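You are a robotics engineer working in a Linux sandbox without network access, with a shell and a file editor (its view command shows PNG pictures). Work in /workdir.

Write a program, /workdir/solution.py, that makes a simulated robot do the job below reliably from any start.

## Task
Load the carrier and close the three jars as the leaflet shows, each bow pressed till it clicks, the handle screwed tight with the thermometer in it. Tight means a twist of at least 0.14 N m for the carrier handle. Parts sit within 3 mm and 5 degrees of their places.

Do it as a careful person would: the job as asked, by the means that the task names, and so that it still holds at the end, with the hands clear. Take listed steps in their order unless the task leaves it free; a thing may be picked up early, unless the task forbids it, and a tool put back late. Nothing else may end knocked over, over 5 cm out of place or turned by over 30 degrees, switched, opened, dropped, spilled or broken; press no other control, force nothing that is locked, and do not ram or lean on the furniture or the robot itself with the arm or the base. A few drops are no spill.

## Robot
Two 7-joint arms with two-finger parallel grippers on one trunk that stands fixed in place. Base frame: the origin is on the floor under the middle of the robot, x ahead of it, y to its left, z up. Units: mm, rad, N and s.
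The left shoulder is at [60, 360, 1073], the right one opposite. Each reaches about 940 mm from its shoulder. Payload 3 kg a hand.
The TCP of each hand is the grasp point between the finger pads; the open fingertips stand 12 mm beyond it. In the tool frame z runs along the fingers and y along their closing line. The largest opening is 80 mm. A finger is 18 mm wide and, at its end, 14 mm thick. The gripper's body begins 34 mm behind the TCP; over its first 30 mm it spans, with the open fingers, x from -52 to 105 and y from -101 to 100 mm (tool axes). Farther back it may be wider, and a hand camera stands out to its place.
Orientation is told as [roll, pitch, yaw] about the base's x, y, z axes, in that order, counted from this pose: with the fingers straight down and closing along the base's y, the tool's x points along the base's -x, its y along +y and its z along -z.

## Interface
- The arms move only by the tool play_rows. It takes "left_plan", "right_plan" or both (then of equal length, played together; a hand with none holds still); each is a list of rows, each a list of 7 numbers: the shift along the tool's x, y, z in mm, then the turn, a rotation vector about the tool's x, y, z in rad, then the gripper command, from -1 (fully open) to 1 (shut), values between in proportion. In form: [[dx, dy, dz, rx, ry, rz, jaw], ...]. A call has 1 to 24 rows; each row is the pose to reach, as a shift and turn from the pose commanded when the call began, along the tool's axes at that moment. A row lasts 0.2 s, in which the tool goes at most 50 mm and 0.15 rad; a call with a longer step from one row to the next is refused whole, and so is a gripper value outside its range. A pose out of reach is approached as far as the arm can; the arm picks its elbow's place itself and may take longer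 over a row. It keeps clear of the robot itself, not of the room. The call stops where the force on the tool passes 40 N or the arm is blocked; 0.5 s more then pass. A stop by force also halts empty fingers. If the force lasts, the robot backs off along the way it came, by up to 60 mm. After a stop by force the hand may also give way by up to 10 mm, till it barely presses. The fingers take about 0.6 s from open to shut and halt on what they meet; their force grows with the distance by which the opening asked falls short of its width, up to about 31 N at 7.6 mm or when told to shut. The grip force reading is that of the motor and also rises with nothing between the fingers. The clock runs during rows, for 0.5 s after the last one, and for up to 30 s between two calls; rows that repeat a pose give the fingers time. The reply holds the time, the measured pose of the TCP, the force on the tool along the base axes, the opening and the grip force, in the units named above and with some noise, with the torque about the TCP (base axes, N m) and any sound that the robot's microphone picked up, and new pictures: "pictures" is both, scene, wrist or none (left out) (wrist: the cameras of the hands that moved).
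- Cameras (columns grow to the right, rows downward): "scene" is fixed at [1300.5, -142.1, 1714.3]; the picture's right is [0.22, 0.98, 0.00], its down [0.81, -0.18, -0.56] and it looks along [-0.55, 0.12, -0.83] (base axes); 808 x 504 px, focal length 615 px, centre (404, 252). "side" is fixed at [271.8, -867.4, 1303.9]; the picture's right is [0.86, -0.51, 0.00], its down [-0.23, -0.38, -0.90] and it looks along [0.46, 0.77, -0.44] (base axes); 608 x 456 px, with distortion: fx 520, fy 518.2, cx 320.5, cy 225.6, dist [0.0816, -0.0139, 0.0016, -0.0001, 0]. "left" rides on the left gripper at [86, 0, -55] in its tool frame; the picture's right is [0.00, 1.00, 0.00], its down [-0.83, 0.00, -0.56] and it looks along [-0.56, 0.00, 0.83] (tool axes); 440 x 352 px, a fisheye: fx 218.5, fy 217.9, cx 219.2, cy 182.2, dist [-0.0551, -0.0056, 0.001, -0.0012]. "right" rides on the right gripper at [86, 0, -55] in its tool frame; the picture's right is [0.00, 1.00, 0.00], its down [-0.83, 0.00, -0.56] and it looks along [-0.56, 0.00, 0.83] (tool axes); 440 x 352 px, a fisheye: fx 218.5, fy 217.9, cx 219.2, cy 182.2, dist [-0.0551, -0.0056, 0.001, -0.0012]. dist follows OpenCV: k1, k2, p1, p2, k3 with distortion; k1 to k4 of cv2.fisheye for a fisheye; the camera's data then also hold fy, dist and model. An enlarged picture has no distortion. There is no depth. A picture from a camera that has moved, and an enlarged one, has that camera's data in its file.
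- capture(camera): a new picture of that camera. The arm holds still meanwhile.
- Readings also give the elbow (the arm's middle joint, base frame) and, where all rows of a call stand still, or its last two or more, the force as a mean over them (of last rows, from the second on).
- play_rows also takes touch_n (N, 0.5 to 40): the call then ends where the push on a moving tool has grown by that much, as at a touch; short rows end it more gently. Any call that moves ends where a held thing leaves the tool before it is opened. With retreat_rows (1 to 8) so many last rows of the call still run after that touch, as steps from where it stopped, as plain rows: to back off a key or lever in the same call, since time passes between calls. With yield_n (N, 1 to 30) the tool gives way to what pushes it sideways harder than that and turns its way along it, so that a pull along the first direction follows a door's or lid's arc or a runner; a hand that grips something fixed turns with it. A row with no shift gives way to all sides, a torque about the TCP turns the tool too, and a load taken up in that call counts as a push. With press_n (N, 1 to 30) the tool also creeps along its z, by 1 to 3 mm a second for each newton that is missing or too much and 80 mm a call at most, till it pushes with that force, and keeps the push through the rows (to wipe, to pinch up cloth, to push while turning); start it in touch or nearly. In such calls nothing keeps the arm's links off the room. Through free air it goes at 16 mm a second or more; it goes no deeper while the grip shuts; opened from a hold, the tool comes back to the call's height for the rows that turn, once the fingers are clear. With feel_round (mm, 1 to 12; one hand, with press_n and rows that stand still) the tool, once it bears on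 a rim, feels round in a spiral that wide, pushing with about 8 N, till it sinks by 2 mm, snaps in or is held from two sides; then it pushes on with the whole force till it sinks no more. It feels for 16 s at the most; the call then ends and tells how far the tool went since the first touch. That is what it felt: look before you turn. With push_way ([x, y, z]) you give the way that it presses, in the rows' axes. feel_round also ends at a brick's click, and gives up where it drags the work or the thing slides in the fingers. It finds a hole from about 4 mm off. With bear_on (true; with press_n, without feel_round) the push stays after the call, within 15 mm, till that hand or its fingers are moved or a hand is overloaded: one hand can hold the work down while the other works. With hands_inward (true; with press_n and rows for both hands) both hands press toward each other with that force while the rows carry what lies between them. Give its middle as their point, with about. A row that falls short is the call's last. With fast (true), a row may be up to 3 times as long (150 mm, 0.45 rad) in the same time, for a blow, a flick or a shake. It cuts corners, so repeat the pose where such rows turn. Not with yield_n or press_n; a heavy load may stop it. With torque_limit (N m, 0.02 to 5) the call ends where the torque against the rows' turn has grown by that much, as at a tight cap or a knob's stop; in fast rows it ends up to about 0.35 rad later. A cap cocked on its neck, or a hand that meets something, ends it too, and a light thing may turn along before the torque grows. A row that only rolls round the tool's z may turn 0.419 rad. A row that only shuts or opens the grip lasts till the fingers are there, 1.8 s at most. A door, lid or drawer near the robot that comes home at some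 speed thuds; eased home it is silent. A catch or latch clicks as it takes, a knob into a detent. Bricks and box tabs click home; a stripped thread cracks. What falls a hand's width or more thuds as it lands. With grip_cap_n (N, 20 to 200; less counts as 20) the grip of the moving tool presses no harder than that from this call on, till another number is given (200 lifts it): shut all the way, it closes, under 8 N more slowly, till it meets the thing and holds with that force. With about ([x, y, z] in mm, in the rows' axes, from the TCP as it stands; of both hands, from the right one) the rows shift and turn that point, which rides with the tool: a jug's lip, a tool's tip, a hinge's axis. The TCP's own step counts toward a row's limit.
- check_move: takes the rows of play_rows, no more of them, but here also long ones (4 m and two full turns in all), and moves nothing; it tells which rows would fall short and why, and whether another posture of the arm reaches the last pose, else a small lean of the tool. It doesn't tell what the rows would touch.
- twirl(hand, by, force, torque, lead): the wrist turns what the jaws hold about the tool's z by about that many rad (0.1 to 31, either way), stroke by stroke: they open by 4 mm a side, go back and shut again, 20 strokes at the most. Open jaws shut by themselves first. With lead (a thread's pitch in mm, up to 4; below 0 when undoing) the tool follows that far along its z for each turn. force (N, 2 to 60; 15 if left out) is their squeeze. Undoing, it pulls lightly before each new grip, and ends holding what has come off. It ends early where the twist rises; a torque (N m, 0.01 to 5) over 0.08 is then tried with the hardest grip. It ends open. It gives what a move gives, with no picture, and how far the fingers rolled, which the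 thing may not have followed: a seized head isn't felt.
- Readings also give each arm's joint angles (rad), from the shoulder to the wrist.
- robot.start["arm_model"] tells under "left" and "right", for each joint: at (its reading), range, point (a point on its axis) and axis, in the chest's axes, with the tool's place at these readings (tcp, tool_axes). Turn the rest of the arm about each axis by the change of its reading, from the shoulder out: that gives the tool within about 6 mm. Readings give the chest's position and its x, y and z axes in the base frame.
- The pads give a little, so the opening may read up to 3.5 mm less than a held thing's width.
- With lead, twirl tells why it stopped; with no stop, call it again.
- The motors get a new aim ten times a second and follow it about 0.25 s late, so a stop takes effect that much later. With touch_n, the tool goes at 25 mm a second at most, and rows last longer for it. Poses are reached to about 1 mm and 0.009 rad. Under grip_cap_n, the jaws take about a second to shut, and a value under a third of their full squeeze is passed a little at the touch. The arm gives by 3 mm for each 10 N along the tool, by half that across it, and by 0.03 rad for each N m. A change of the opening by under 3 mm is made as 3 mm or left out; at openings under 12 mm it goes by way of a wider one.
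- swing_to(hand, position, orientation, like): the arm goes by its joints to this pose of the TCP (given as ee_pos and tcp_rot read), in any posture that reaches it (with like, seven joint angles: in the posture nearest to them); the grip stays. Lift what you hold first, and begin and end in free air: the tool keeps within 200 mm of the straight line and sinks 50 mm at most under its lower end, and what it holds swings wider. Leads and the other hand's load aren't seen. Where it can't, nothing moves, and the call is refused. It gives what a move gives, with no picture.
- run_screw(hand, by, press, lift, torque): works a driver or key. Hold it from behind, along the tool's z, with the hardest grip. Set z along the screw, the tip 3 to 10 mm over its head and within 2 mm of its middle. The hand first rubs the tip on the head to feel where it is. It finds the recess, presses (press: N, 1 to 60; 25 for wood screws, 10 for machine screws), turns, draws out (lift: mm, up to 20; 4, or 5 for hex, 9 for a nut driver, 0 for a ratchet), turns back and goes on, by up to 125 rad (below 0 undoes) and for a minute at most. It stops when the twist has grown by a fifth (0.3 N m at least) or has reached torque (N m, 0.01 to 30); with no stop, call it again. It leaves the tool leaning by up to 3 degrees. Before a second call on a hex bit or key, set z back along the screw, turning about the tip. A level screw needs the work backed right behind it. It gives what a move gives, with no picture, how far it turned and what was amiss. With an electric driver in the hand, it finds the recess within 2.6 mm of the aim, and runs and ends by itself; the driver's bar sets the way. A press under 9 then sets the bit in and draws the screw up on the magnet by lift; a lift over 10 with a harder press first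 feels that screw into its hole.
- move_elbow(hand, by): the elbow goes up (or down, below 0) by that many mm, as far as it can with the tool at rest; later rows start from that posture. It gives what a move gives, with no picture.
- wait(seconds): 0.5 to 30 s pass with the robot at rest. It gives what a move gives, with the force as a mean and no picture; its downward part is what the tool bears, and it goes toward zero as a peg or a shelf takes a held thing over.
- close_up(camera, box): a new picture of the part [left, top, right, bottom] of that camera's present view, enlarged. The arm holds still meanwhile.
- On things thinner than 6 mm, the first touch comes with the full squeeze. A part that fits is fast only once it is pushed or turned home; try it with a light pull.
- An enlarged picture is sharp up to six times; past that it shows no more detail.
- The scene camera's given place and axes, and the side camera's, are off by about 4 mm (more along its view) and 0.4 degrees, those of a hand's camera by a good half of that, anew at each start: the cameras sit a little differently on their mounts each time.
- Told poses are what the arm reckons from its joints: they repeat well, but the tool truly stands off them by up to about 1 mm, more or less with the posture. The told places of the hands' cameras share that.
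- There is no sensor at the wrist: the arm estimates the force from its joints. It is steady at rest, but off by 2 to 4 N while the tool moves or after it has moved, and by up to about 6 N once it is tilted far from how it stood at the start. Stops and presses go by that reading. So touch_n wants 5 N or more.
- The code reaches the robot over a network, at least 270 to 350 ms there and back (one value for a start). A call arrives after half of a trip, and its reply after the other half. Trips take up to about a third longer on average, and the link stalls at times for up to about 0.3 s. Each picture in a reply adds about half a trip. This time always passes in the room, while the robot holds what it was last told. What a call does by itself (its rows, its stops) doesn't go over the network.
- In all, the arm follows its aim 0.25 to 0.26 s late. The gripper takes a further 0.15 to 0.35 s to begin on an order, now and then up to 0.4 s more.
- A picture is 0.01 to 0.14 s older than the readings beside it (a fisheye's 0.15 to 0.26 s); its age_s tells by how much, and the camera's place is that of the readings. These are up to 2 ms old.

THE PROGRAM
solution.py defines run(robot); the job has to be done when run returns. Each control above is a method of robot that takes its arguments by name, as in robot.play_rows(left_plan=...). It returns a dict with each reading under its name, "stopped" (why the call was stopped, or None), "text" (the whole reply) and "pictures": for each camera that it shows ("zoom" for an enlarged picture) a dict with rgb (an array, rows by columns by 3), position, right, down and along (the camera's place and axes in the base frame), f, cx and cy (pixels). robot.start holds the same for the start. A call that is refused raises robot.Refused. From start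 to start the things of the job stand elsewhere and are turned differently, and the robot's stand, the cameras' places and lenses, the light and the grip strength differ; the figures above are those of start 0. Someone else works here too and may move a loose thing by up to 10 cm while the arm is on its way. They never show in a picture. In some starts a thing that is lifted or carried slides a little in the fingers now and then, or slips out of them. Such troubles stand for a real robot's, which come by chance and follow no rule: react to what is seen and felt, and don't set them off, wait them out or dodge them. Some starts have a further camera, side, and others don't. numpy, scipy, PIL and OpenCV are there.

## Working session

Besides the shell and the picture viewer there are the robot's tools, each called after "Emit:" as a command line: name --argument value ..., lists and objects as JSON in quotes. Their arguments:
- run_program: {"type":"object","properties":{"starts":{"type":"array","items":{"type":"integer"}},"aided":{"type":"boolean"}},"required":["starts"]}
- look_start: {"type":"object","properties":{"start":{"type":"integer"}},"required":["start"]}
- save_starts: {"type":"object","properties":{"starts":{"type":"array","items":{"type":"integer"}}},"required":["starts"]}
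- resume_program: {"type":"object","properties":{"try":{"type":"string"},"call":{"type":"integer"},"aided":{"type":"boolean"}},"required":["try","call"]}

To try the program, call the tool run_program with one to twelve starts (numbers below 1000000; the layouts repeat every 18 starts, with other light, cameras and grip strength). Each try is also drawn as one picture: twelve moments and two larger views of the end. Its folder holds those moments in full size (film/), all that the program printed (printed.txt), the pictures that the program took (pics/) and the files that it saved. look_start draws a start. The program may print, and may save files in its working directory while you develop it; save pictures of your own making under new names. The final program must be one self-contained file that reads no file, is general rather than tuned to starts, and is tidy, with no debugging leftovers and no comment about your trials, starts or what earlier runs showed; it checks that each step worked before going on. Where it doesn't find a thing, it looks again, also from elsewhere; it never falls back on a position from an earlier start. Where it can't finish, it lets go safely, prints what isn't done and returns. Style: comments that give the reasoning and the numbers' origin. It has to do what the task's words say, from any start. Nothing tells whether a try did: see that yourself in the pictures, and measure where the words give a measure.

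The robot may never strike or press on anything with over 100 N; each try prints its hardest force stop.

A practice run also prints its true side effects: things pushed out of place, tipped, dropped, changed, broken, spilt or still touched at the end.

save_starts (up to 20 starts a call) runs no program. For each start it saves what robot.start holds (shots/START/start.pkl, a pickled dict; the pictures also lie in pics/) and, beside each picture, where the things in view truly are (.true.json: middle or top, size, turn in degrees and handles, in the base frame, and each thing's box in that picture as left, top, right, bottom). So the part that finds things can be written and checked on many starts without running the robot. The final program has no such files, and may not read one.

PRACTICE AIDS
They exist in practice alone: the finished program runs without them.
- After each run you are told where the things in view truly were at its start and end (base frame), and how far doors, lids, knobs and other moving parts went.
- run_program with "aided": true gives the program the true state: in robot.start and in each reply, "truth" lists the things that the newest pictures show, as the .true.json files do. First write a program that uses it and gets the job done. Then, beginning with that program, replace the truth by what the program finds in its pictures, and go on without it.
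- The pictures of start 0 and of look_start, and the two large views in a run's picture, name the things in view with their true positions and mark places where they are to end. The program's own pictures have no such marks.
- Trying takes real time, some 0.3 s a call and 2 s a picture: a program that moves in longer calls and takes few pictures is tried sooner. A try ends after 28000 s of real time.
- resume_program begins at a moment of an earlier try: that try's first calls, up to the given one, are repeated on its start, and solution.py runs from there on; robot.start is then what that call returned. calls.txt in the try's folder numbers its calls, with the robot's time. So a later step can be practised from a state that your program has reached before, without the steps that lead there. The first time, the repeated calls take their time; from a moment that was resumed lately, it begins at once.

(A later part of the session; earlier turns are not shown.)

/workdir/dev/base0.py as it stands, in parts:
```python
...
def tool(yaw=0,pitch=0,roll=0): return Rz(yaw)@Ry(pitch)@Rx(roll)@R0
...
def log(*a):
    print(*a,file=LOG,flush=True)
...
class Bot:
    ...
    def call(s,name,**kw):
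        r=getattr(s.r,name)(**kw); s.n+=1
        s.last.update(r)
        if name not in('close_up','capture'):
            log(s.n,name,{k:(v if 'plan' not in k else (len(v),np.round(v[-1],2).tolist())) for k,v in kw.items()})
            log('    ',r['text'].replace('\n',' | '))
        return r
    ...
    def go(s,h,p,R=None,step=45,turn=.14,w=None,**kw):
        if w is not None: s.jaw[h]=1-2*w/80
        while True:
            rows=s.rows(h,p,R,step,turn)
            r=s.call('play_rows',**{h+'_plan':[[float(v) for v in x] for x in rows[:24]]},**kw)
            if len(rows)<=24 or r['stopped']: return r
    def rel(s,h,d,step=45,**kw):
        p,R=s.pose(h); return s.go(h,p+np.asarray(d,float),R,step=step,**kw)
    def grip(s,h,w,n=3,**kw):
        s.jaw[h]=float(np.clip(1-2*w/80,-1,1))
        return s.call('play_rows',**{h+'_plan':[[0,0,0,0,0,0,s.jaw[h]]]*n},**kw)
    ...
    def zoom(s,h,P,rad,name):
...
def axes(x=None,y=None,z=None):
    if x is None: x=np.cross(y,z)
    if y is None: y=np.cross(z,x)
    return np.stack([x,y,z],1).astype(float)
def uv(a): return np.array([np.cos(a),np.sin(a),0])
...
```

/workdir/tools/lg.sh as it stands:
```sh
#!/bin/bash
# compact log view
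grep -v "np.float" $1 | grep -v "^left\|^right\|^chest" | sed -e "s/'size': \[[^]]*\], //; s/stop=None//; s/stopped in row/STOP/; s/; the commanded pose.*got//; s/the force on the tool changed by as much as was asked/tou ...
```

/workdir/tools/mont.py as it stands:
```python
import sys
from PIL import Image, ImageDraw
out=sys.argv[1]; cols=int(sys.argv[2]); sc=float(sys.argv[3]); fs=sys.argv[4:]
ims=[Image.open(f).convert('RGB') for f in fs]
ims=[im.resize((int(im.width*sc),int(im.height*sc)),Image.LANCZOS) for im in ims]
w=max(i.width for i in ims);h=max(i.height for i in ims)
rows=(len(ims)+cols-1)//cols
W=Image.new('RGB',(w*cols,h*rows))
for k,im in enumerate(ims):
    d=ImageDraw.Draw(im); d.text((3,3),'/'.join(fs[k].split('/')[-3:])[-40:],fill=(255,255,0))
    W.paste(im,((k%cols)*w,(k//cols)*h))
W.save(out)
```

```bash
cd /workdir/runs/007_start14; grep "^E\|^TIME" log.txt; ../../tools/lg.sh log.txt | sed -e 's/T=\[[^]]*\] //' | sed -n '/^TIME/,$p' | head -24;  python3 ../../tools/mont.py /tmp/a.png 4 .9 b0.png b1.png b2.png b3.png b4.png b6.png b7.png
```

```text
E [ 0.05  0.2  -0.7 ] [0.0, -0.003, -0.004] [0.51, 0.377, -0.063, 2.033, 0.031, 0.73, 0.424]
E [-0.1  0.2 -0.6] [0.0, -0.003, -0.004] [0.51, 0.377, -0.063, 2.033, 0.031, 0.73, 0.424]
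E [ 0.65 -0.1  -0.6 ] [0.0, -0.003, -0.004] [0.51, 0.379, -0.063, 2.03, 0.031, 0.731, 0.424]
E [ 0.5 -0.1 -0.6] [0.0, -0.003, -0.004] [0.51, 0.379, -0.063, 2.03, 0.031, 0.73, 0.424]
E [ 0.35 -0.1  -0.6 ] [0.0, -0.003, -0.004] [0.51, 0.379, -0.063, 2.03, 0.031, 0.73, 0.424]
E [ 0.2 -0.1 -0.6] [0.0, -0.003, -0.004] [0.51, 0.379, -0.063, 2.03, 0.031, 0.73, 0.424]
E [ 0.05 -0.1  -0.6 ] [0.0, -0.003, -0.004] [0.51, 0.379, -0.063, 2.03, 0.031, 0.73, 0.424]
E [-0.1 -0.1 -0.6] [0.0, -0.003, -0.004] [0.51, 0.379, -0.063, 2.03, 0.031, 0.73, 0.424]
E [-0.25 -0.1  -0.6 ] [0.0, -0.003, -0.004] [0.51, 0.379, -0.063, 2.03, 0.031, 0.73, 0.424]
E [-0.4 -0.1 -0.6] [0.0, -0.003, -0.004] [0.51, 0.379, -0.063, 2.03, 0.031, 0.73, 0.424]
E [-0.55 -0.1  -0.6 ] [0.0, -0.003, -0.004] [0.51, 0.379, -0.063, 2.03, 0.031, 0.73, 0.424]
E [-0.7 -0.1 -0.6] [0.0, -0.003, -0.004] [0.51, 0.379, -0.063, 2.03, 0.031, 0.73, 0.424]
E [-0.85 -0.1  -0.6 ] [0.0, -0.003, -0.004] [0.51, 0.379, -0.063, 2.03, 0.031, 0.73, 0.424]
E [-0.4  0.1 -0.5] [0.0, -0.003, -0.004] [0.51, 0.38, -0.063, 2.028, 0.031, 0.731, 0.424]
E [-0.3  0.1 -0.5] [0.0, -0.003, -0.004] [0.51, 0.38, -0.063, 2.028, 0.031, 0.731, 0.424]
E [-0.3  0.1 -0.5] [0.0, -0.003, -0.004] [0.51, 0.38, -0.063, 2.028, 0.031, 0.731, 0.424]
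E [-0.3  0.1 -0.5] [0.0, -0.003, -0.004] [0.51, 0.38, -0.063, 2.028, 0.031, 0.731, 0.424]
E [-0.3  0.1 -0.5] [0.0, -0.003, -0.004] [0.51, 0.384, -0.063, 2.028, 0.033, 0.728, 0.424]
E [-0.5  0.1 -0.3] [0.0, -0.003, -0.004] [0.508, 0.387, -0.063, 2.028, 0.033, 0.723, 0.424]
E [-0.4  0.  -0.8] [0.0, -0.003, -0.004] [0.508, 0.391, -0.063, 2.03, 0.033, 0.719, 0.422]
E [-0.4  0.  -0.8] [0.0, -0.003, -0.004] [0.508, 0.396, -0.061, 2.03, 0.033, 0.714, 0.422]
E [-0.3  0.  -0.1] [0.0, -0.003, -0.004] [0.508, 0.398, -0.061, 2.03, 0.033, 0.712, 0.422]
E [-0.5  0.  -0.3] [0.0, -0.003, -0.004] [0.508, 0.401, -0.061, 2.03, 0.033, 0.707, 0.422]
E [-0.2  0.  -0.2] [0.0, -0.003, -0.004] [0.508, 0.405, -0.061, 2.03, 0.035, 0.703, 0.422]
E [-0.2  0.  -0.3] [0.0, -0.003, -0.004] [0.508, 0.41, -0.061, 2.03, 0.035, 0.7, 0.422]
TIME 20.349681615829468
TIME 28.25302791595459
TIME 58.17912936210632
TIME 20.349681615829468
TRUTH {'name': 'spring bow', 'centre': [583.0, 389.0, 746.0], 'yaw': -171.0, 'tilt': 90, 'foot_top_z': [740.0, 752.0]}
29 play_ t=131.4 p=[583.6, 383.3, 901.5] rot=[-0.003, 0.007, 1.733] F=[-0.6, -1.5, 1.3] w=77.9 g=0.0 
TRUTH {'name': 'spring bow', 'centre': [583.0, 389.0, 746.0], 'yaw': -171.0, 'tilt': 90, 'foot_top_z': [740.0, 752.0]}
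31 play_ t=133.1 p=[584.2, 383.6, 852.5] rot=[-0.005, 0.005, 1.73] F=[-1.7, 0.2, 0.9] w=77.9 g=0.1 
TRUTH {'name': 'spring bow', 'centre': [583.0, 389.0, 746.0], 'yaw': -171.0, 'tilt': 90, 'foot_top_z': [740.0, 752.0]}
33 play_ t=134.6 p=[583.6, 382.6, 812.4] rot=[-0.003, 0.005, 1.73] F=[-0.5, -0.5, 0.5] w=77.9 g=0.1 
TRUTH {'name': 'spring bow', 'centre': [583.0, 389.0, 746.0], 'yaw': -171.0, 'tilt': 90, 'foot_top_z': [740.0, 752.0]}
35 play_ t=136.1 p=[584.2, 382.7, 787.3] rot=[-0.003, 0.003, 1.73] F=[0.2, -1.4, 0.8] w=77.9 g=0.1 
TIME 28.25302791595459
36 play_ t=137.7 p=[584.1, 382.5, 752.4] rot=[-0.002, 0.005, 1.73] F=[0.3, -0.9, 2.5] w=78.0 g=0.1 
38 play_ t=139.6 p=[583.8, 382.2, 752.5] rot=[0.0, 0.003, 1.732] F=[-0.3, -1.7, -1.1] w=67.8 g=0.1 stop=STOP 1 (left hand): the force on the tool passed its limit at 41 N (the readings are from afte
40 play_ t=142.0 p=[583.9, 382.8, 871.7] rot=[0.004, 0.004, 1.731] F=[-1.5, -0.9, 0.4] w=0.0 g=29.3 stops so far: 1, the hardest at 41 N
41 play_ t=146.8 p=[542.3, 128.3, 924.3] rot=[-0.475, -0.232, -0.412] F=[-0.1, 1.0, 0.2] w=0.0 g=29.2 stops so far: 1, the hardest at 41 N
42 play_ t=149.6 p=[521.0, 0.7, 950.1] rot=[0.002, -0.787, -1.571] F=[0.3, 0.8, -1.6] w=0.0 g=29.3 stops so far: 1, the hardest at 41 N
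43 play_ t=153.9 p=[520.4, -65.9, 1005.9] rot=[-0.007, -0.782, 1.574] F=[-0.6, -0.9, 2.1] w=33.8 g=0.0 stops so far: 1, the hardest at 41 N
TRUTH {'name': 'spring bow', 'centre': [759.0, 146.0, 746.0], 'yaw': 61.0, 'tilt': 90, 'foot_top_z': [740.0, 752.0]}
46 play_ t=157.1 p=[520.1, -23.7, 963.7] rot=[-0.003, -0.782, 1.569] F=[0.9, -1.4, 0.4] w=33.8 g=0.0 stops so far: 1, the hardest at 41 N
50 play_ t=160.0 p=[520.0, -23.8, 964.0] rot=[-0.003, -0.782, 1.569] F=[0.1, -1.0, 0.7] w=0.0 g=29.1 stops so far: 1, the hardest at 41 N
51 play_ t=161.6 p=[521.1, 0.0, 950.4] rot=[-0.002, -0.787, -1.568] F=[-0.6, -0.4, -2.0] w=79.9 g=0.1 stops so far: 1, the hardest at 41 N
52 play_ t=162.8 p=[520.1, 57.1, 1007.4] rot=[0.0, -0.787, -1.566] F=[-0.3, 0.1, -1.4] w=79.9 g=0.2 stops so far: 1, the hardest at 41 N
TRUTH {'name': 'spring bow', 'centre': [759.0, 146.0, 746.0], 'yaw': 61.0, 'tilt': 90, 'foot_top_z': [740.0, 752.0]}
55 play_ t=168.1 p=[500.0, 250.5, 979.3] rot=[0.0, -0.004, 0.003] F=[-0.5, -1.6, 0.9] w=79.9 g=0.2 stops so far: 1, the hardest at 41 N
56 play_ t=172.1 p=[620.7, -37.3, 901.1] rot=[-0.003, 0.0, 0.119] F=[0.0, -0.6, -0.7] w=0.0 g=29.7 stops so far: 1, the hardest at 41 N
```

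```bash
cd /workdir/runs/007_start14; grep -A1 "^38 " log.txt | cut -c1-600;  python3 ../../tools/mont.py /tmp/a.png 4 .9 b0.png b1.png b2.png b3.png b4.png b5.png
```

```text
38 play_rows {'left_plan': (1, [0.0, 0.0, 0.0, 0.0, 0.0, 0.0, 1.0])}
     t=139.6 p=[583.8, 382.2, 752.5] rot=[0.0, 0.003, 1.732] F=[-0.3, -1.7, -1.1] T=[0.26, -0.14, 0.04] w=67.8 g=0.1 stop=stopped in row 1 (left hand): the force on the tool passed its limit at 41 N (the readings are from after the stop); the commanded pose is now the measured one stops so far: 1, the hardest at 41 N | stopped in row 1 (left hand): the force on the tool passed its limit at 41 N (the readings are from after the stop); the commanded pose is now the measured one
```

View /tmp/a.png

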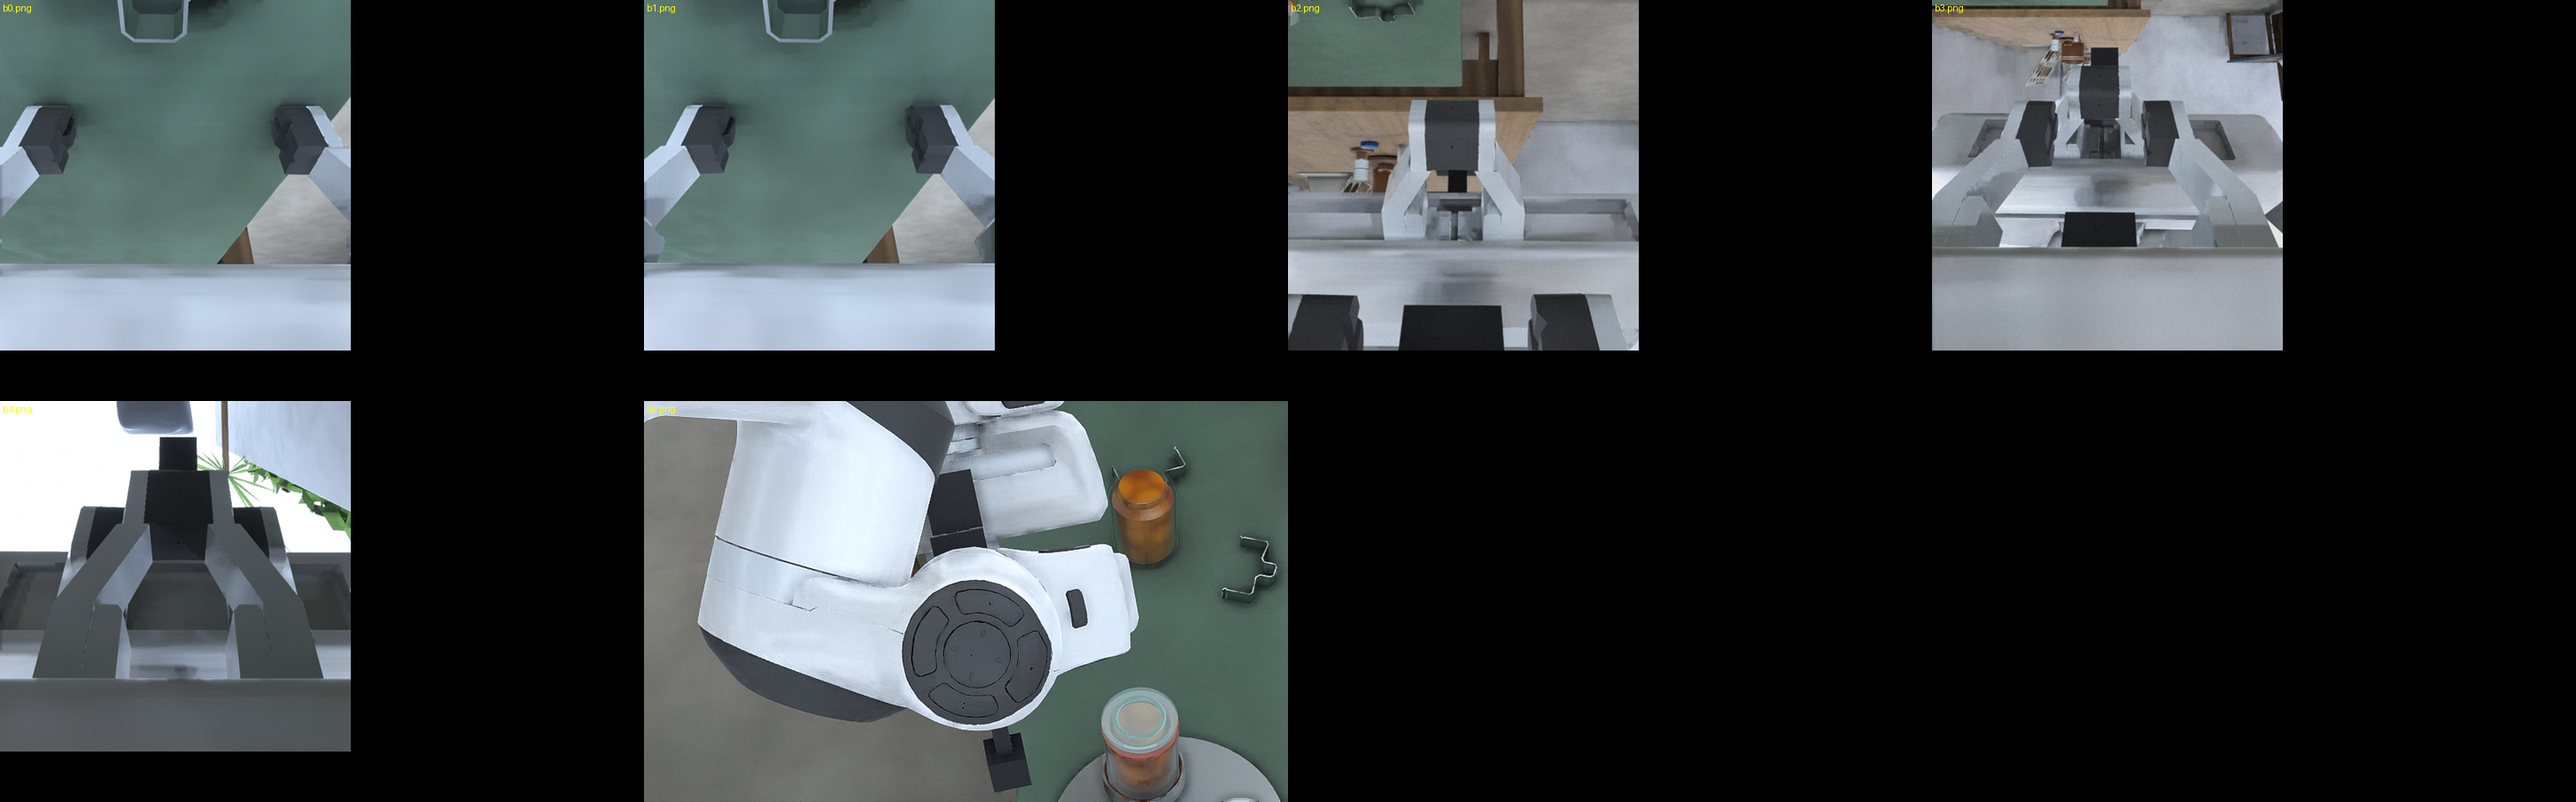

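```bash
cd /workdir; cat > dev/e6.py <<'EOF'
def run(robot):
    b=Bot(robot); L,R='left','right'; J=np.array([620.5,-37,821])
    b.rel(L,[0,0,50])
    C=np.array([599,319,740.]); u=uv((-172-90)*D)
    G=C+u*(-11+4.7)+[0,0,14]; R1=axes(x=-u,z=[0,0,-1])
    b.go(L,G+[0,0,40],R1)
    b.go(L,G,R1,step=10); b.zoom(L,G,45,'b0'); b.grip(L,0,1); b.zoom(L,G,45,'b1')
    b.rel(L,[0,0,120])
    H=np.array([520,0,950.]); s=np.sqrt(.5)
    R1=axes(x=[0,s,-s],z=[0,-s,-s]); R2=axes(x=[0,-s,-s],z=[0,s,-s])
    b.go(L,H,R1)
    T=H+R1@[-(11+3.5+12),0,8]
    b.go(R,T-R2[:,2]*60,R2,w=34); b.zoom(R,T,45,'b2'); b.tr('bow',H,R)
    b.fine(R,T,R2,step=10); b.zoom(R,T,45,'b3'); b.zoom(L,T,45,'b4')
    b.grip(R,0,1); b.grip(L,80,1); b.go(L,H-R1[:,2]*80,R1); b.zoom(R,T,45,'b6'); b.tr('bow',H,R)
    b.go(L,[500,250,980],tool())
    Rr=tool(7*D); b.go(R,J+[0,0,80],Rr); b.fine(R,J+[0,0,7+15.5+30],Rr); b.zoom(R,J,45,'b7'); b.tr('bow',J,R)
    b.go(R,J+[0,0,7+15.5+12],Rr,step=5,touch_n=8)
    for i in range(9):
        r=b.rel(R,[0,0,-2]); b.tr('bow',J,R)
        if i%3==2: b.zoom(R,J,45,f'c{i}')
        if r['right_wrist_force'][2]>28: break
    b.grip(R,34,3); b.rel(R,[0,0,40]); b.zoom(R,J,45,'b8'); b.tr('bow',J,R)
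EOF
cat dev/base0.py dev/e6.py > solution.py; grep -n "" runs/007_start14/calls.txt | sed -n 109,111p
```

```text
109:109 137.7 s play_rows
110:110 138.1 s close_up
111:111 139.6 s play_rows
```

Emit:
resume_program --try "007_start14" --call 110 --aided true

```text
start 14: the program ran to its end; ended at 200 s after 52 calls; force stops 0; side effects: none; picture: runs/008_start14/film.png
truly, at the start (base frame, mm): jar carrier middle [628.0, -94.0, 751.0], turned 7.0 degrees; small jar of apricots middle [585.0, 262.0, 778.0], turned -133.0 degrees; rubber ring middle [646.0, -320.0, 758.0], turned -100.0 degrees; glass lid middle [653.0, 62.0, 746.0], turned -6.0 degrees; small jar of apricots middle [860.0, 271.0, 778.0], turned -24.0 degrees; rubber ring middle [735.0, -335.0, 758.0], turned -100.0 degrees; glass lid middle [842.0, -103.0, 746.0], turned 64.0 degrees; small jar of apricots middle [676.0, 203.0, 778.0], turned 90.0 degrees; rubber ring middle [823.0, -350.0, 758.0], turned -100.0 degrees; glass lid middle [838.0, 154.0, 746.0], turned -83.0 degrees; dial thermometer middle [604.0, -461.0, 760.0], turned -141.0 degrees; spring bow middle [583.0, 389.0, 746.0], turned -171.0 degrees; spring bow middle [699.0, 278.0, 746.0], turned 9.0 degrees; spring bow middle [759.0, 146.0, 746.0], turned 61.0 degrees; carrier handle middle [660.0, -515.0, 757.0], turned 30.0 degrees; draining board middle [726.0, -389.0, 765.0], turned -100.0 degrees
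truly, at the end (base frame, mm): jar carrier middle [627.0, -93.0, 751.0], turned 7.0 degrees; small jar of apricots middle [621.0, -37.0, 783.0], turned -134.0 degrees; rubber ring middle [622.0, -37.0, 813.0], turned -103.0 degrees; glass lid middle [622.0, -38.0, 821.0], turned -6.0 degrees; small jar of apricots middle [860.0, 271.0, 778.0], turned -24.0 degrees; rubber ring middle [735.0, -335.0, 758.0], turned -100.0 degrees; glass lid middle [842.0, -103.0, 746.0], turned 64.0 degrees; small jar of apricots middle [676.0, 203.0, 778.0], turned 90.0 degrees; rubber ring middle [823.0, -350.0, 758.0], turned -100.0 degrees; glass lid middle [838.0, 154.0, 746.0], turned -83.0 degrees; dial thermometer middle [604.0, -461.0, 760.0], turned -141.0 degrees; spring bow middle [621.0, -36.0, 825.0], turned -83.0 degrees; spring bow middle [699.0, 278.0, 746.0], turned 9.0 degrees; spring bow middle [759.0, 146.0, 746.0], turned 61.0 degrees; carrier handle middle [660.0, -515.0, 757.0], turned 30.0 degrees; draining board middle [726.0, -389.0, 765.0], turned -100.0 degrees
```

```bash
cd /workdir/runs/008_start14; ../../tools/lg.sh log.txt 260| sed -e 's/T=\[[^]]*\] //; s/stops so far: 1, the hardest at 41 N//; s/rot=\[[^]]*\] //' ;  python3 ../../tools/mont.py /tmp/a.png 4 .9 b0.png b1.png b2.png b3.png b4.png b6.png b7.png c2.png c5.png b8.png
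```

```text
2 play_ t=139.9 p=[583.8, 383.4, 801.9] F=[-0.8, -0.3, -0.1] w=77.9 g=0.1 
3 play_ t=141.4 p=[599.8, 312.8, 792.9] F=[-0.5, -0.5, 0.0] w=77.9 g=0.0 
4 play_ t=143.0 p=[599.8, 312.4, 753.2] F=[-1.0, -0.5, -0.2] w=77.9 g=0.0 
6 play_ t=145.7 p=[599.7, 312.6, 753.3] F=[-1.3, -0.5, 0.1] w=62.7 g=38.1 
8 play_ t=147.6 p=[599.4, 313.0, 872.8] F=[-0.6, -1.3, -0.9] w=62.7 g=38.3 
9 play_ t=152.4 p=[545.9, 104.0, 924.3] F=[0.9, -0.3, -0.8] w=62.7 g=38.0 
10 play_ t=155.2 p=[519.3, -0.3, 949.2] F=[-0.9, 0.0, -1.6] w=62.7 g=37.9 
11 play_ t=159.4 p=[520.2, -66.7, 1005.5] F=[-1.8, -2.1, 2.4] w=33.8 g=0.0 
TRUTH {'name': 'spring bow', 'centre': [519.0, -11.0, 949.0], 'yaw': 0.0, 'tilt': 45, 'foot_top_z': [931.0, 967.0]}
14 play_ t=162.6 p=[520.2, -24.4, 962.5] F=[-2.0, -0.2, 2.8] w=33.8 g=0.1 
17 play_ t=165.1 p=[519.3, -23.7, 962.7] F=[-3.8, -0.3, 3.3] w=15.1 g=37.7 
18 play_ t=166.5 p=[519.1, 0.8, 949.3] F=[-0.9, -0.6, -0.5] w=79.7 g=0.0 
19 play_ t=167.7 p=[519.8, 56.7, 1005.3] F=[-0.3, -0.9, -1.5] w=79.7 g=0.0 
TRUTH {'name': 'spring bow', 'centre': [521.0, -10.0, 949.0], 'yaw': 0.0, 'tilt': 45, 'foot_top_z': [931.0, 967.0]}
22 play_ t=172.9 p=[499.5, 250.2, 979.5] F=[-0.3, -0.9, 0.4] w=79.7 g=0.1 
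23 play_ t=176.9 p=[621.2, -36.7, 900.8] F=[0.7, -3.1, 0.8] w=15.1 g=38.1 
24 play_ t=177.9 p=[620.8, -36.9, 873.5] F=[0.1, 0.2, 0.7] w=15.1 g=38.5 
TRUTH {'name': 'spring bow', 'centre': [621.0, -37.0, 854.0], 'yaw': -83.0, 'tilt': 0, 'foot_top_z': [835.0, 874.0]}
27 play_ t=180.6 p=[620.9, -37.2, 854.9] F=[1.5, -1.6, -0.3] w=15.1 g=38.4 
28 play_ t=181.6 p=[620.9, -37.1, 852.9] F=[0.8, -0.6, 0.3] w=15.1 g=38.2 
TRUTH {'name': 'spring bow', 'centre': [621.0, -37.0, 834.0], 'yaw': -83.0, 'tilt': 0, 'foot_top_z': [814.0, 854.0]}
30 play_ t=183.1 p=[620.7, -37.1, 850.8] F=[-0.7, -1.2, 0.5] w=15.1 g=38.3 
TRUTH {'name': 'spring bow', 'centre': [621.0, -37.0, 832.0], 'yaw': -83.0, 'tilt': 0, 'foot_top_z': [812.0, 852.0]}
32 play_ t=184.6 p=[620.9, -37.1, 849.0] F=[-0.7, -0.8, 0.5] w=15.1 g=38.0 
TRUTH {'name': 'spring bow', 'centre': [621.0, -37.0, 830.0], 'yaw': -83.0, 'tilt': 0, 'foot_top_z': [810.0, 850.0]}
35 play_ t=186.6 p=[621.1, -36.9, 847.1] F=[0.3, -0.6, 0.8] w=15.1 g=38.5 
TRUTH {'name': 'spring bow', 'centre': [621.0, -37.0, 828.0], 'yaw': -83.0, 'tilt': 0, 'foot_top_z': [808.0, 848.0]}
37 play_ t=188.1 p=[621.0, -36.8, 845.8] F=[-0.5, -0.3, 0.0] w=15.1 g=38.1 
TRUTH {'name': 'spring bow', 'centre': [621.0, -37.0, 826.0], 'yaw': -83.0, 'tilt': 0, 'foot_top_z': [807.0, 846.0]}
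39 play_ t=189.6 p=[621.2, -36.7, 844.5] F=[-0.4, -0.2, 1.8] w=15.1 g=38.0 
TRUTH {'name': 'spring bow', 'centre': [622.0, -37.0, 825.0], 'yaw': -83.0, 'tilt': 0, 'foot_top_z': [806.0, 845.0]}
42 play_ t=191.6 p=[621.3, -36.7, 844.5] F=[-1.3, -0.8, 6.5] w=15.1 g=37.7 
TRUTH {'name': 'spring bow', 'centre': [622.0, -37.0, 825.0], 'yaw': -83.0, 'tilt': 0, 'foot_top_z': [806.0, 845.0]}
44 play_ t=193.2 p=[621.6, -36.3, 844.4] F=[-2.1, -1.5, 10.1] w=15.1 g=38.0 
TRUTH {'name': 'spring bow', 'centre': [622.0, -37.0, 825.0], 'yaw': -83.0, 'tilt': 0, 'foot_top_z': [806.0, 845.0]}
46 play_ t=194.7 p=[621.5, -36.4, 844.3] F=[-2.1, -2.4, 13.5] w=15.1 g=37.7 
TRUTH {'name': 'spring bow', 'centre': [622.0, -36.0, 825.0], 'yaw': -83.0, 'tilt': 0, 'foot_top_z': [806.0, 845.0]}
49 play_ t=198.3 p=[621.4, -36.5, 844.5] F=[0.0, -0.4, -1.5] w=34.2 g=0.0 
50 play_ t=199.3 p=[620.7, -36.6, 877.3] F=[2.2, -0.8, -0.4] w=34.2 g=0.0 
TRUTH {'name': 'spring bow', 'centre': [621.0, -36.0, 825.0], 'yaw': -83.0, 'tilt': 0, 'foot_top_z': [806.0, 845.0]}
```

View /tmp/a.png

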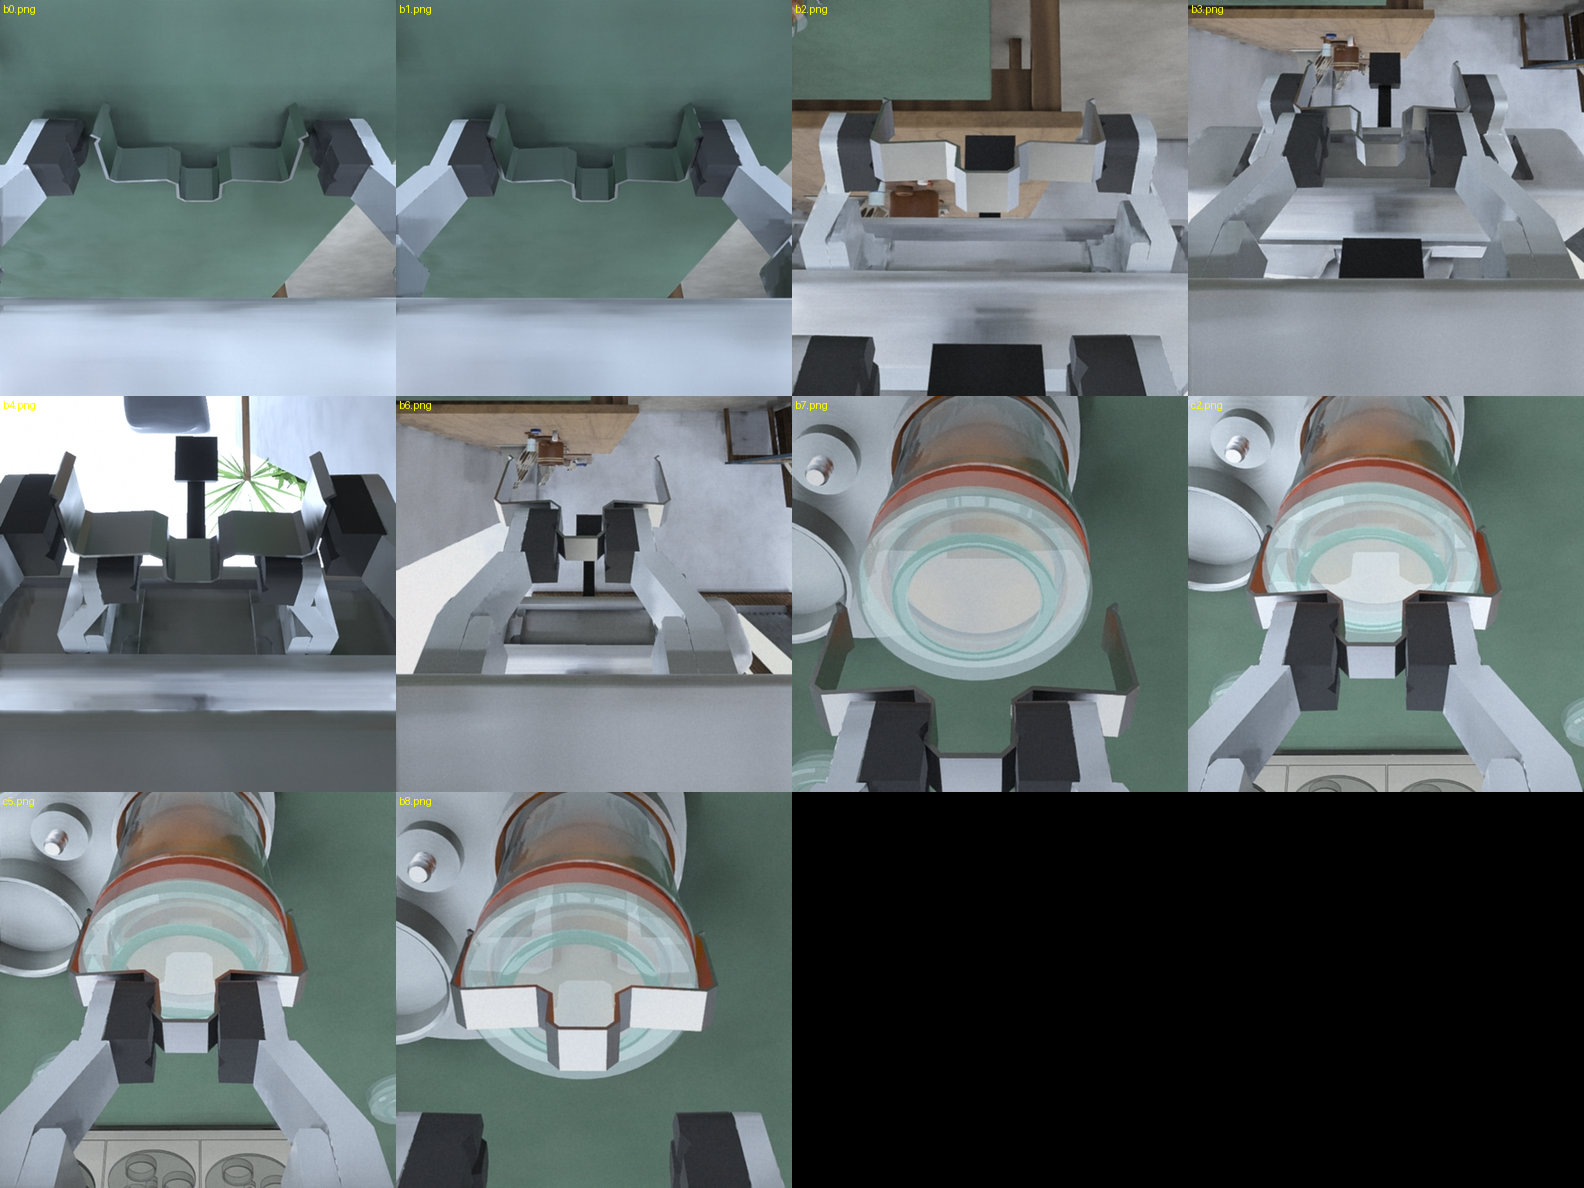

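```bash
cd /workdir; cat > dev/e7.py <<'EOF'
def run(robot):
    b=Bot(robot); L,R='left','right'; J=np.array([620.5,-37,821]); b.jaw[R]=1
    for i in range(9):
        r=b.rel(R,[0,0,-1.5]); 
        if 'click' in r['text']: log(r['text'],list(r.keys())); b.tr('bow',J,R); break
        if r['right_wrist_force'][2]>33: break
    b.rel(R,[0,0,6]); b.grip(R,34,3); b.rel(R,[0,0,40]); b.zoom(R,J,45,'b8'); b.tr('bow',J,R);b.tr('lid',J,R)
    b.rel(R,[0,0,60])
    b.go(R,[600,-450,950],tool(),w=50)
    t=b.tr('handle',np.array([660,-515.]),R); b.zoom(R,t['centre'],90,'h0')
    t=b.tr('thermo',np.array([604,-461.]),R); b.zoom(R,t['centre'],60,'t0')
EOF
cat dev/base0.py dev/e7.py > solution.py; grep -n "" runs/008_start14/calls.txt | sed -n 155,158p
```

```text
155:155 193.5 s capture
156:156 194.7 s play_rows
157:157 195.0 s capture
158:158 195.5 s close_up
```

Emit:
resume_program --try "008_start14" --call 156 --aided true

```text
start 14: the program ran to its end; ended at 216 s after 22 calls; force stops 0; side effects: none; picture: runs/009_start14/film.png
truly, at the start (base frame, mm): jar carrier middle [628.0, -94.0, 751.0], turned 7.0 degrees; small jar of apricots middle [585.0, 262.0, 778.0], turned -133.0 degrees; rubber ring middle [646.0, -320.0, 758.0], turned -100.0 degrees; glass lid middle [653.0, 62.0, 746.0], turned -6.0 degrees; small jar of apricots middle [860.0, 271.0, 778.0], turned -24.0 degrees; rubber ring middle [735.0, -335.0, 758.0], turned -100.0 degrees; glass lid middle [842.0, -103.0, 746.0], turned 64.0 degrees; small jar of apricots middle [676.0, 203.0, 778.0], turned 90.0 degrees; rubber ring middle [823.0, -350.0, 758.0], turned -100.0 degrees; glass lid middle [838.0, 154.0, 746.0], turned -83.0 degrees; dial thermometer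 middle [604.0, -461.0, 760.0], turned -141.0 degrees; spring bow middle [583.0, 389.0, 746.0], turned -171.0 degrees; spring bow middle [699.0, 278.0, 746.0], turned 9.0 degrees; spring bow middle [759.0, 146.0, 746.0], turned 61.0 degrees; carrier handle middle [660.0, -515.0, 757.0], turned 30.0 degrees; draining board middle [726.0, -389.0, 765.0], turned -100.0 degrees
truly, at the end (base frame, mm): jar carrier middle [627.0, -93.0, 751.0], turned 7.0 degrees; small jar of apricots middle [621.0, -37.0, 783.0], turned -134.0 degrees; rubber ring middle [622.0, -37.0, 813.0], turned -102.0 degrees; glass lid middle [621.0, -37.0, 821.0], turned -5.0 degrees; small jar of apricots middle [860.0, 271.0, 778.0], turned -24.0 degrees; rubber ring middle [735.0, -335.0, 758.0], turned -100.0 degrees; glass lid middle [842.0, -103.0, 746.0], turned 64.0 degrees; small jar of apricots middle [676.0, 203.0, 778.0], turned 90.0 degrees; rubber ring middle [823.0, -350.0, 758.0], turned -100.0 degrees; glass lid middle [838.0, 154.0, 746.0], turned -83.0 degrees; dial thermometer middle [604.0, -461.0, 760.0], turned -141.0 degrees; spring bow middle [621.0, -37.0, 824.0], turned -83.0 degrees; spring bow middle [699.0, 278.0, 746.0], turned 9.0 degrees; spring bow middle [759.0, 146.0, 746.0], turned 61.0 degrees; carrier handle middle [660.0, -515.0, 757.0], turned 30.0 degrees; draining board middle [726.0, -389.0, 765.0], turned -100.0 degrees
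```

```bash
cd /workdir/runs/009_start14; ../../tools/lg.sh log.txt 360| sed -e 's/T=\[[^]]*\] //; s/stops so far: 1, the hardest at 41 N//; s/rot=\[[^]]*\] //' ; grep -i "click" log.txt | cut -c1-900;  python3 ../../tools/mont.py /tmp/a.png 3 1 b8.png h0.png t0.png
```

```text
2 play_ t=196.3 p=[622.3, -36.1, 846.2] F=[-2.5, -2.5, 18.7] w=15.1 g=38.4 
3 play_ t=197.3 p=[622.2, -36.0, 845.3] F=[-4.7, -3.6, 21.9] w=15.1 g=37.7 heard: snap
4 play_ t=198.4 p=[622.3, -36.0, 845.3] F=[-4.8, -3.6, 23.3] w=15.1 g=38.0 
5 play_ t=199.4 p=[622.4, -35.9, 845.2] F=[-6.3, -4.5, 27.1] w=15.1 g=37.9 
6 play_ t=200.4 p=[622.6, -36.0, 844.5] F=[-6.0, -4.9, 27.6] w=15.1 g=38.1 
7 play_ t=201.4 p=[622.6, -36.0, 844.0] F=[-4.5, -4.9, 29.1] w=15.1 g=37.5 
8 play_ t=202.5 p=[622.6, -36.0, 843.3] F=[-5.1, -5.4, 29.8] w=15.1 g=38.2 
9 play_ t=203.5 p=[622.7, -35.9, 843.2] F=[-6.3, -6.2, 32.7] w=15.1 g=37.3 
10 play_ t=204.5 p=[622.7, -35.9, 843.2] F=[-7.3, -6.5, 34.9] w=15.1 g=37.8 
11 play_ t=205.5 p=[622.5, -36.0, 843.2] F=[-3.1, -4.5, 23.6] w=15.1 g=38.0 
12 play_ t=207.8 p=[623.3, -35.6, 842.9] F=[1.5, -1.0, -0.4] w=34.2 g=0.0 
13 play_ t=208.8 p=[621.0, -37.0, 869.4] F=[0.4, -0.4, -0.6] w=34.2 g=0.1 
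TRUTH {'name': 'spring bow', 'centre': [621.0, -37.0, 824.0], 'yaw': -83.0, 'tilt': 0, 'foot_top_z': [805.0, 844.0]}
TRUTH {'name': 'glass lid', 'centre': [621.0, -37.0, 821.0], 'yaw': -5.0, 'tilt': 0, 'foot_top_z': [815.0, 828.0]}
17 play_ t=211.5 p=[621.3, -37.1, 930.4] F=[0.4, -1.6, 1.3] w=34.2 g=0.1 
18 play_ t=214.3 p=[599.2, -450.8, 940.9] F=[-0.6, -0.9, -0.7] w=50.2 g=0.1 
TRUTH {'name': 'carrier handle', 'centre': [660.0, -515.0, 757.0], 'yaw': 30.0, 'tilt': 92, 'foot_top_z': [740.0, 775.0]}
TRUTH {'name': 'dial thermometer', 'centre': [604.0, -461.0, 760.0], 'yaw': -141.0, 'tilt': 75, 'foot_top_z': [725.0, 795.0]}
```

View /tmp/a.png

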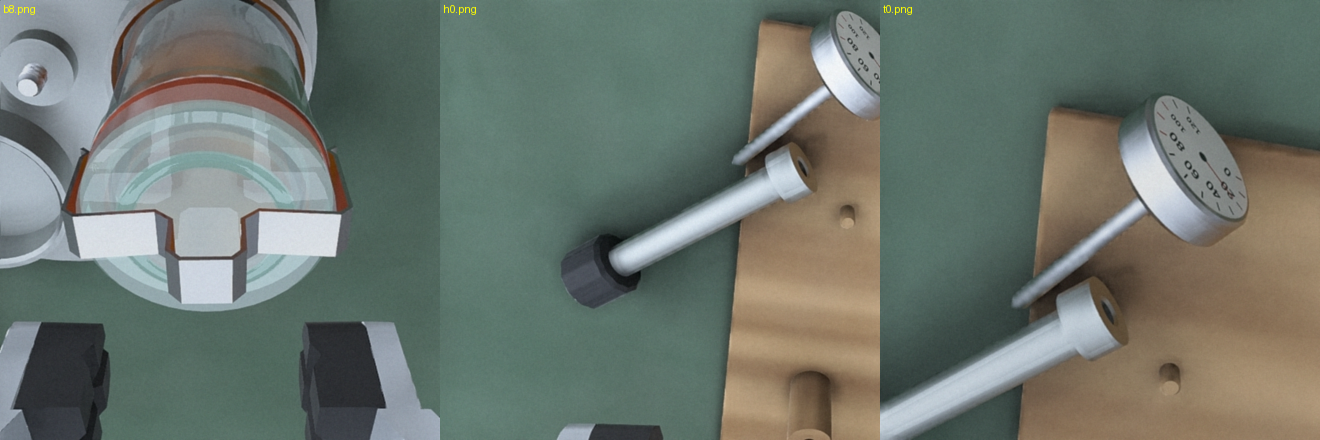

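```bash
cd /workdir; cat > dev/e8.py <<'EOF'
def run(robot):
    b=Bot(robot); L,R='left','right'
    C=np.array([660,-515,757.]); a=uv(-60*D)
    R1=axes(x=-a,z=[0,0,-1]); G=C+a*8+[0,0,4]
    b.go(R,G+[0,0,80],R1,w=36); b.go(R,G,R1,step=15); b.zoom(R,G,70,'h0'); b.grip(R,0,1); b.rel(R,[0,0,150]); b.zoom(R,G+[0,0,150],70,'h1'); b.tr('handle',C,R)
    H=np.array([520,-40,950.]); s=np.sqrt(.5)
    R2=axes(x=[0,s,-s],z=[0,-s,-s]); R1=axes(x=[0,-s,-s],z=[0,s,-s])
    b.go(R,H,R1); T=H+R1@[-(57-8),0,4-1.7]
    b.go(L,T-R2[:,2]*70,R2,w=50); b.zoom(L,T,70,'h2'); b.tr('handle',H,L)
    b.go(L,T,R2,step=15); b.zoom(L,T,70,'h3'); b.grip(L,0,1); b.grip(R,50,3); b.go(R,H-R1[:,2]*80,R1); b.zoom(L,T+R2[:,2]*60,80,'h4'); b.tr('handle',H,L)
    b.go(R,[520,-330,980],tool())
    S=np.array([627.3,-93.4,763]); Rr=tool(-40*D)
    b.go(L,S+[0,0,122+90],Rr); b.go(L,S+[0,0,122+8],Rr); b.zoom(L,S+[0,0,10],35,'h5'); b.tr('handle',S,L); b.tr('carrier',S,L)
    b.go(L,S+[0,0,122-8],Rr,step=2,touch_n=6);  b.zoom(L,S+[0,0,10],35,'h6'); b.tr('handle',S,L)
    r=b.call('play_rows',left_plan=[[0,0,0,0,0,0,1]]*3,press_n=8,feel_round=4); b.tr('handle',S,L)
    for i in range(5):
        r=b.call('twirl',hand=L,by=12,force=25,torque=.2,lead=1.25); b.tr('handle',S,L); b.tr('carrier',S,L); b.zoom(L,S+[0,0,0],35,f'k{i}')
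        if 'twist' in r['text'] or 'tight' in r['text']: break
EOF
cat dev/base0.py dev/e8.py > solution.py; tail -1 runs/009_start14/calls.txt
```

```text
178 216.1 s close_up
```

Emit:
resume_program --try "009_start14" --call 178 --aided true

```text
start 14: the program ran to its end; ended at 406 s after 43 calls; force stops 0; side effects: none; picture: runs/010_start14/film.png
truly, at the start (base frame, mm): jar carrier middle [628.0, -94.0, 751.0], turned 7.0 degrees; small jar of apricots middle [585.0, 262.0, 778.0], turned -133.0 degrees; rubber ring middle [646.0, -320.0, 758.0], turned -100.0 degrees; glass lid middle [653.0, 62.0, 746.0], turned -6.0 degrees; small jar of apricots middle [860.0, 271.0, 778.0], turned -24.0 degrees; rubber ring middle [735.0, -335.0, 758.0], turned -100.0 degrees; glass lid middle [842.0, -103.0, 746.0], turned 64.0 degrees; small jar of apricots middle [676.0, 203.0, 778.0], turned 90.0 degrees; rubber ring middle [823.0, -350.0, 758.0], turned -100.0 degrees; glass lid middle [838.0, 154.0, 746.0], turned -83.0 degrees; dial thermometer middle [604.0, -461.0, 760.0], turned -141.0 degrees; spring bow middle [583.0, 389.0, 746.0], turned -171.0 degrees; spring bow middle [699.0, 278.0, 746.0], turned 9.0 degrees; spring bow middle [759.0, 146.0, 746.0], turned 61.0 degrees; carrier handle middle [660.0, -515.0, 757.0], turned 30.0 degrees; draining board middle [726.0, -389.0, 765.0], turned -100.0 degrees
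truly, at the end (base frame, mm): jar carrier middle [623.0, -91.0, 751.0], turned -7.0 degrees; small jar of apricots middle [630.0, -36.0, 783.0], turned -147.0 degrees; rubber ring middle [631.0, -36.0, 813.0], turned -115.0 degrees; glass lid middle [630.0, -37.0, 821.0], turned -18.0 degrees; small jar of apricots middle [860.0, 271.0, 778.0], turned -24.0 degrees; rubber ring middle [735.0, -335.0, 758.0], turned -100.0 degrees; glass lid middle [842.0, -103.0, 746.0], turned 64.0 degrees; small jar of apricots middle [676.0, 203.0, 778.0], turned 90.0 degrees; rubber ring middle [823.0, -350.0, 758.0], turned -100.0 degrees; glass lid middle [838.0, 154.0, 746.0], turned -83.0 degrees; dial thermometer middle [604.0, -461.0, 760.0], turned -141.0 degrees; spring bow middle [630.0, -36.0, 824.0], turned -96.0 degrees; spring bow middle [699.0, 278.0, 746.0], turned 9.0 degrees; spring bow middle [759.0, 146.0, 746.0], turned 61.0 degrees; carrier handle middle [623.0, -91.0, 818.0], turned -144.0 degrees; draining board middle [726.0, -389.0, 765.0], turned -100.0 degrees
```

```bash
cd /workdir/runs/010_start14; ../../tools/lg.sh log.txt 460| sed -e 's/stops so far: 1, the hardest at 41 N//; s/rot=\[[^]]*\] //' | grep -v "F=\[.\{4\}, .\{4\}, .\{3,4\}\] .* g=[0-9.]* $" ;  python3 ../../tools/mont.py /tmp/a.png 4 .9 h0.png h1.png h2.png h3.png h4.png h5.png h6.png k0.png k1.png k2.png k3.png
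```

```text
3 play_ t=221.3 p=[663.7, -523.2, 761.1] F=[0.3, -0.5, -0.2] T=[0.08, 0.02, 0.12] w=36.0 g=0.2 
5 play_ t=223.4 p=[663.5, -523.1, 761.3] F=[0.6, -0.7, -0.4] T=[0.1, 0.06, 0.09] w=15.1 g=37.8 
6 play_ t=225.0 p=[663.3, -521.5, 911.1] F=[1.2, -0.3, -0.6] T=[0.04, 0.19, 0.07] w=15.1 g=38.0 
TRUTH {'name': 'carrier handle', 'centre': [659.0, -514.0, 908.0], 'yaw': 30.0, 'tilt': 92, 'foot_top_z': [890.0, 925.0]}
11 play_ t=236.9 p=[521.2, 45.5, 1032.0] F=[-0.9, 0.0, -0.8] T=[-0.16, -0.14, 0.38] w=49.6 g=0.1 
TRUTH {'name': 'carrier handle', 'centre': [521.0, -44.0, 939.0], 'yaw': -180.0, 'tilt': 48, 'foot_top_z': [884.0, 994.0]}
14 play_ t=239.7 p=[521.2, -3.6, 982.5] F=[0.1, -0.7, -0.4] T=[-0.01, -0.08, 0.3] w=49.6 g=0.0 
16 play_ t=241.6 p=[521.6, -3.3, 982.4] F=[1.4, -0.5, -1.2] T=[-0.22, -0.22, 0.35] w=31.6 g=38.1 
18 play_ t=244.7 p=[520.8, -95.8, 1005.2] F=[0.0, -0.3, 1.7] T=[0.15, 0.1, 0.14] w=50.2 g=0.1 
TRUTH {'name': 'carrier handle', 'centre': [521.0, -44.0, 938.0], 'yaw': -180.0, 'tilt': 47, 'foot_top_z': [883.0, 993.0]}
21 play_ t=249.9 p=[520.6, -329.6, 979.8] F=[-0.3, 0.5, 0.7] T=[0.03, 0.05, 0.09] w=50.2 g=0.0 
22 play_ t=253.1 p=[628.4, -92.5, 973.3] F=[-1.0, 0.0, -0.6] T=[-0.11, -0.22, 0.16] w=31.6 g=38.2 
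TRUTH {'name': 'carrier handle', 'centre': [626.0, -92.0, 832.0], 'yaw': -130.0, 'tilt': 2, 'foot_top_z': [766.0, 898.0]}
TRUTH {'name': 'jar carrier', 'centre': [627.0, -93.0, 751.0], 'yaw': 7.0, 'tilt': 0, 'foot_top_z': [740.0, 763.0]}
27 play_ t=258.2 p=[628.3, -92.5, 882.0] F=[-1.2, -0.2, 0.3] T=[-0.06, -0.15, 0.13] w=31.6 g=38.2 stop=STOP 8 (left hand): touch
TRUTH {'name': 'carrier handle', 'centre': [625.0, -90.0, 823.0], 'yaw': -130.0, 'tilt': 0, 'foot_top_z': [758.0, 888.0]}
30 play_ t=276.6 p=[627.6, -93.1, 881.3] F=[-5.0, -1.6, 8.1] T=[0.1, -0.15, 0.13] w=31.6 g=37.7 the left tool went since the first touch: [-0.7, -0.6, -0.7]
TRUTH {'name': 'carrier handle', 'centre': [624.0, -91.0, 823.0], 'yaw': -130.0, 'tilt': 0, 'foot_top_z': [758.0, 888.0]}
32 twirl t=320.8 p=[624.0, -91.6, 879.8] F=[-1.0, -0.4, -0.1] T=[0.05, -0.12, 0.08] w=48.6 g=0.0 fingers rolled: 12.008 | strokes: 5
TRUTH {'name': 'carrier handle', 'centre': [623.0, -92.0, 821.0], 'yaw': -98.0, 'tilt': 0, 'foot_top_z': [756.0, 886.0]}
TRUTH {'name': 'jar carrier', 'centre': [623.0, -92.0, 751.0], 'yaw': 4.0, 'tilt': 0, 'foot_top_z': [740.0, 763.0]}
36 twirl t=376.4 p=[623.4, -91.0, 878.6] F=[-1.2, -0.9, -0.1] T=[0.1, -0.11, -0.02] w=48.6 g=0.1 fingers rolled: 12.008 | strokes: 5
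TRUTH {'name': 'carrier handle', 'centre': [623.0, -92.0, 818.0], 'yaw': -65.0, 'tilt': 0, 'foot_top_z': [753.0, 883.0]}
TRUTH {'name': 'jar carrier', 'centre': [623.0, -92.0, 751.0], 'yaw': 4.0, 'tilt': 0, 'foot_top_z': [740.0, 763.0]}
40 twirl t=403.9 p=[623.7, -91.0, 878.2] F=[-0.7, -1.4, -0.1] T=[0.15, -0.12, 0.02] w=49.3 g=0.1 stop=the twist at the wrist rose to the torque asked for fingers rolled: 1.1 | strokes: 3 | stopped: the twist at the wrist rose to the torque asked for
TRUTH {'name': 'carrier handle', 'centre': [623.0, -91.0, 818.0], 'yaw': -144.0, 'tilt': 0, 'foot_top_z': [753.0, 883.0]}
TRUTH {'name': 'jar carrier', 'centre': [623.0, -91.0, 751.0], 'yaw': -7.0, 'tilt': 0, 'foot_top_z': [740.0, 763.0]}Traceback (most recent call last):
  File "/workdir/runs/010_start14/../../tools/mont.py", line 4, in <module>
    ims=[Image.open(f).convert('RGB') for f in fs]
         ~~~~~~~~~~^^^
    fp = builtins.open(filename, "rb")
FileNotFoundError: [Errno 2] No such file or directory: 'k3.png'
```

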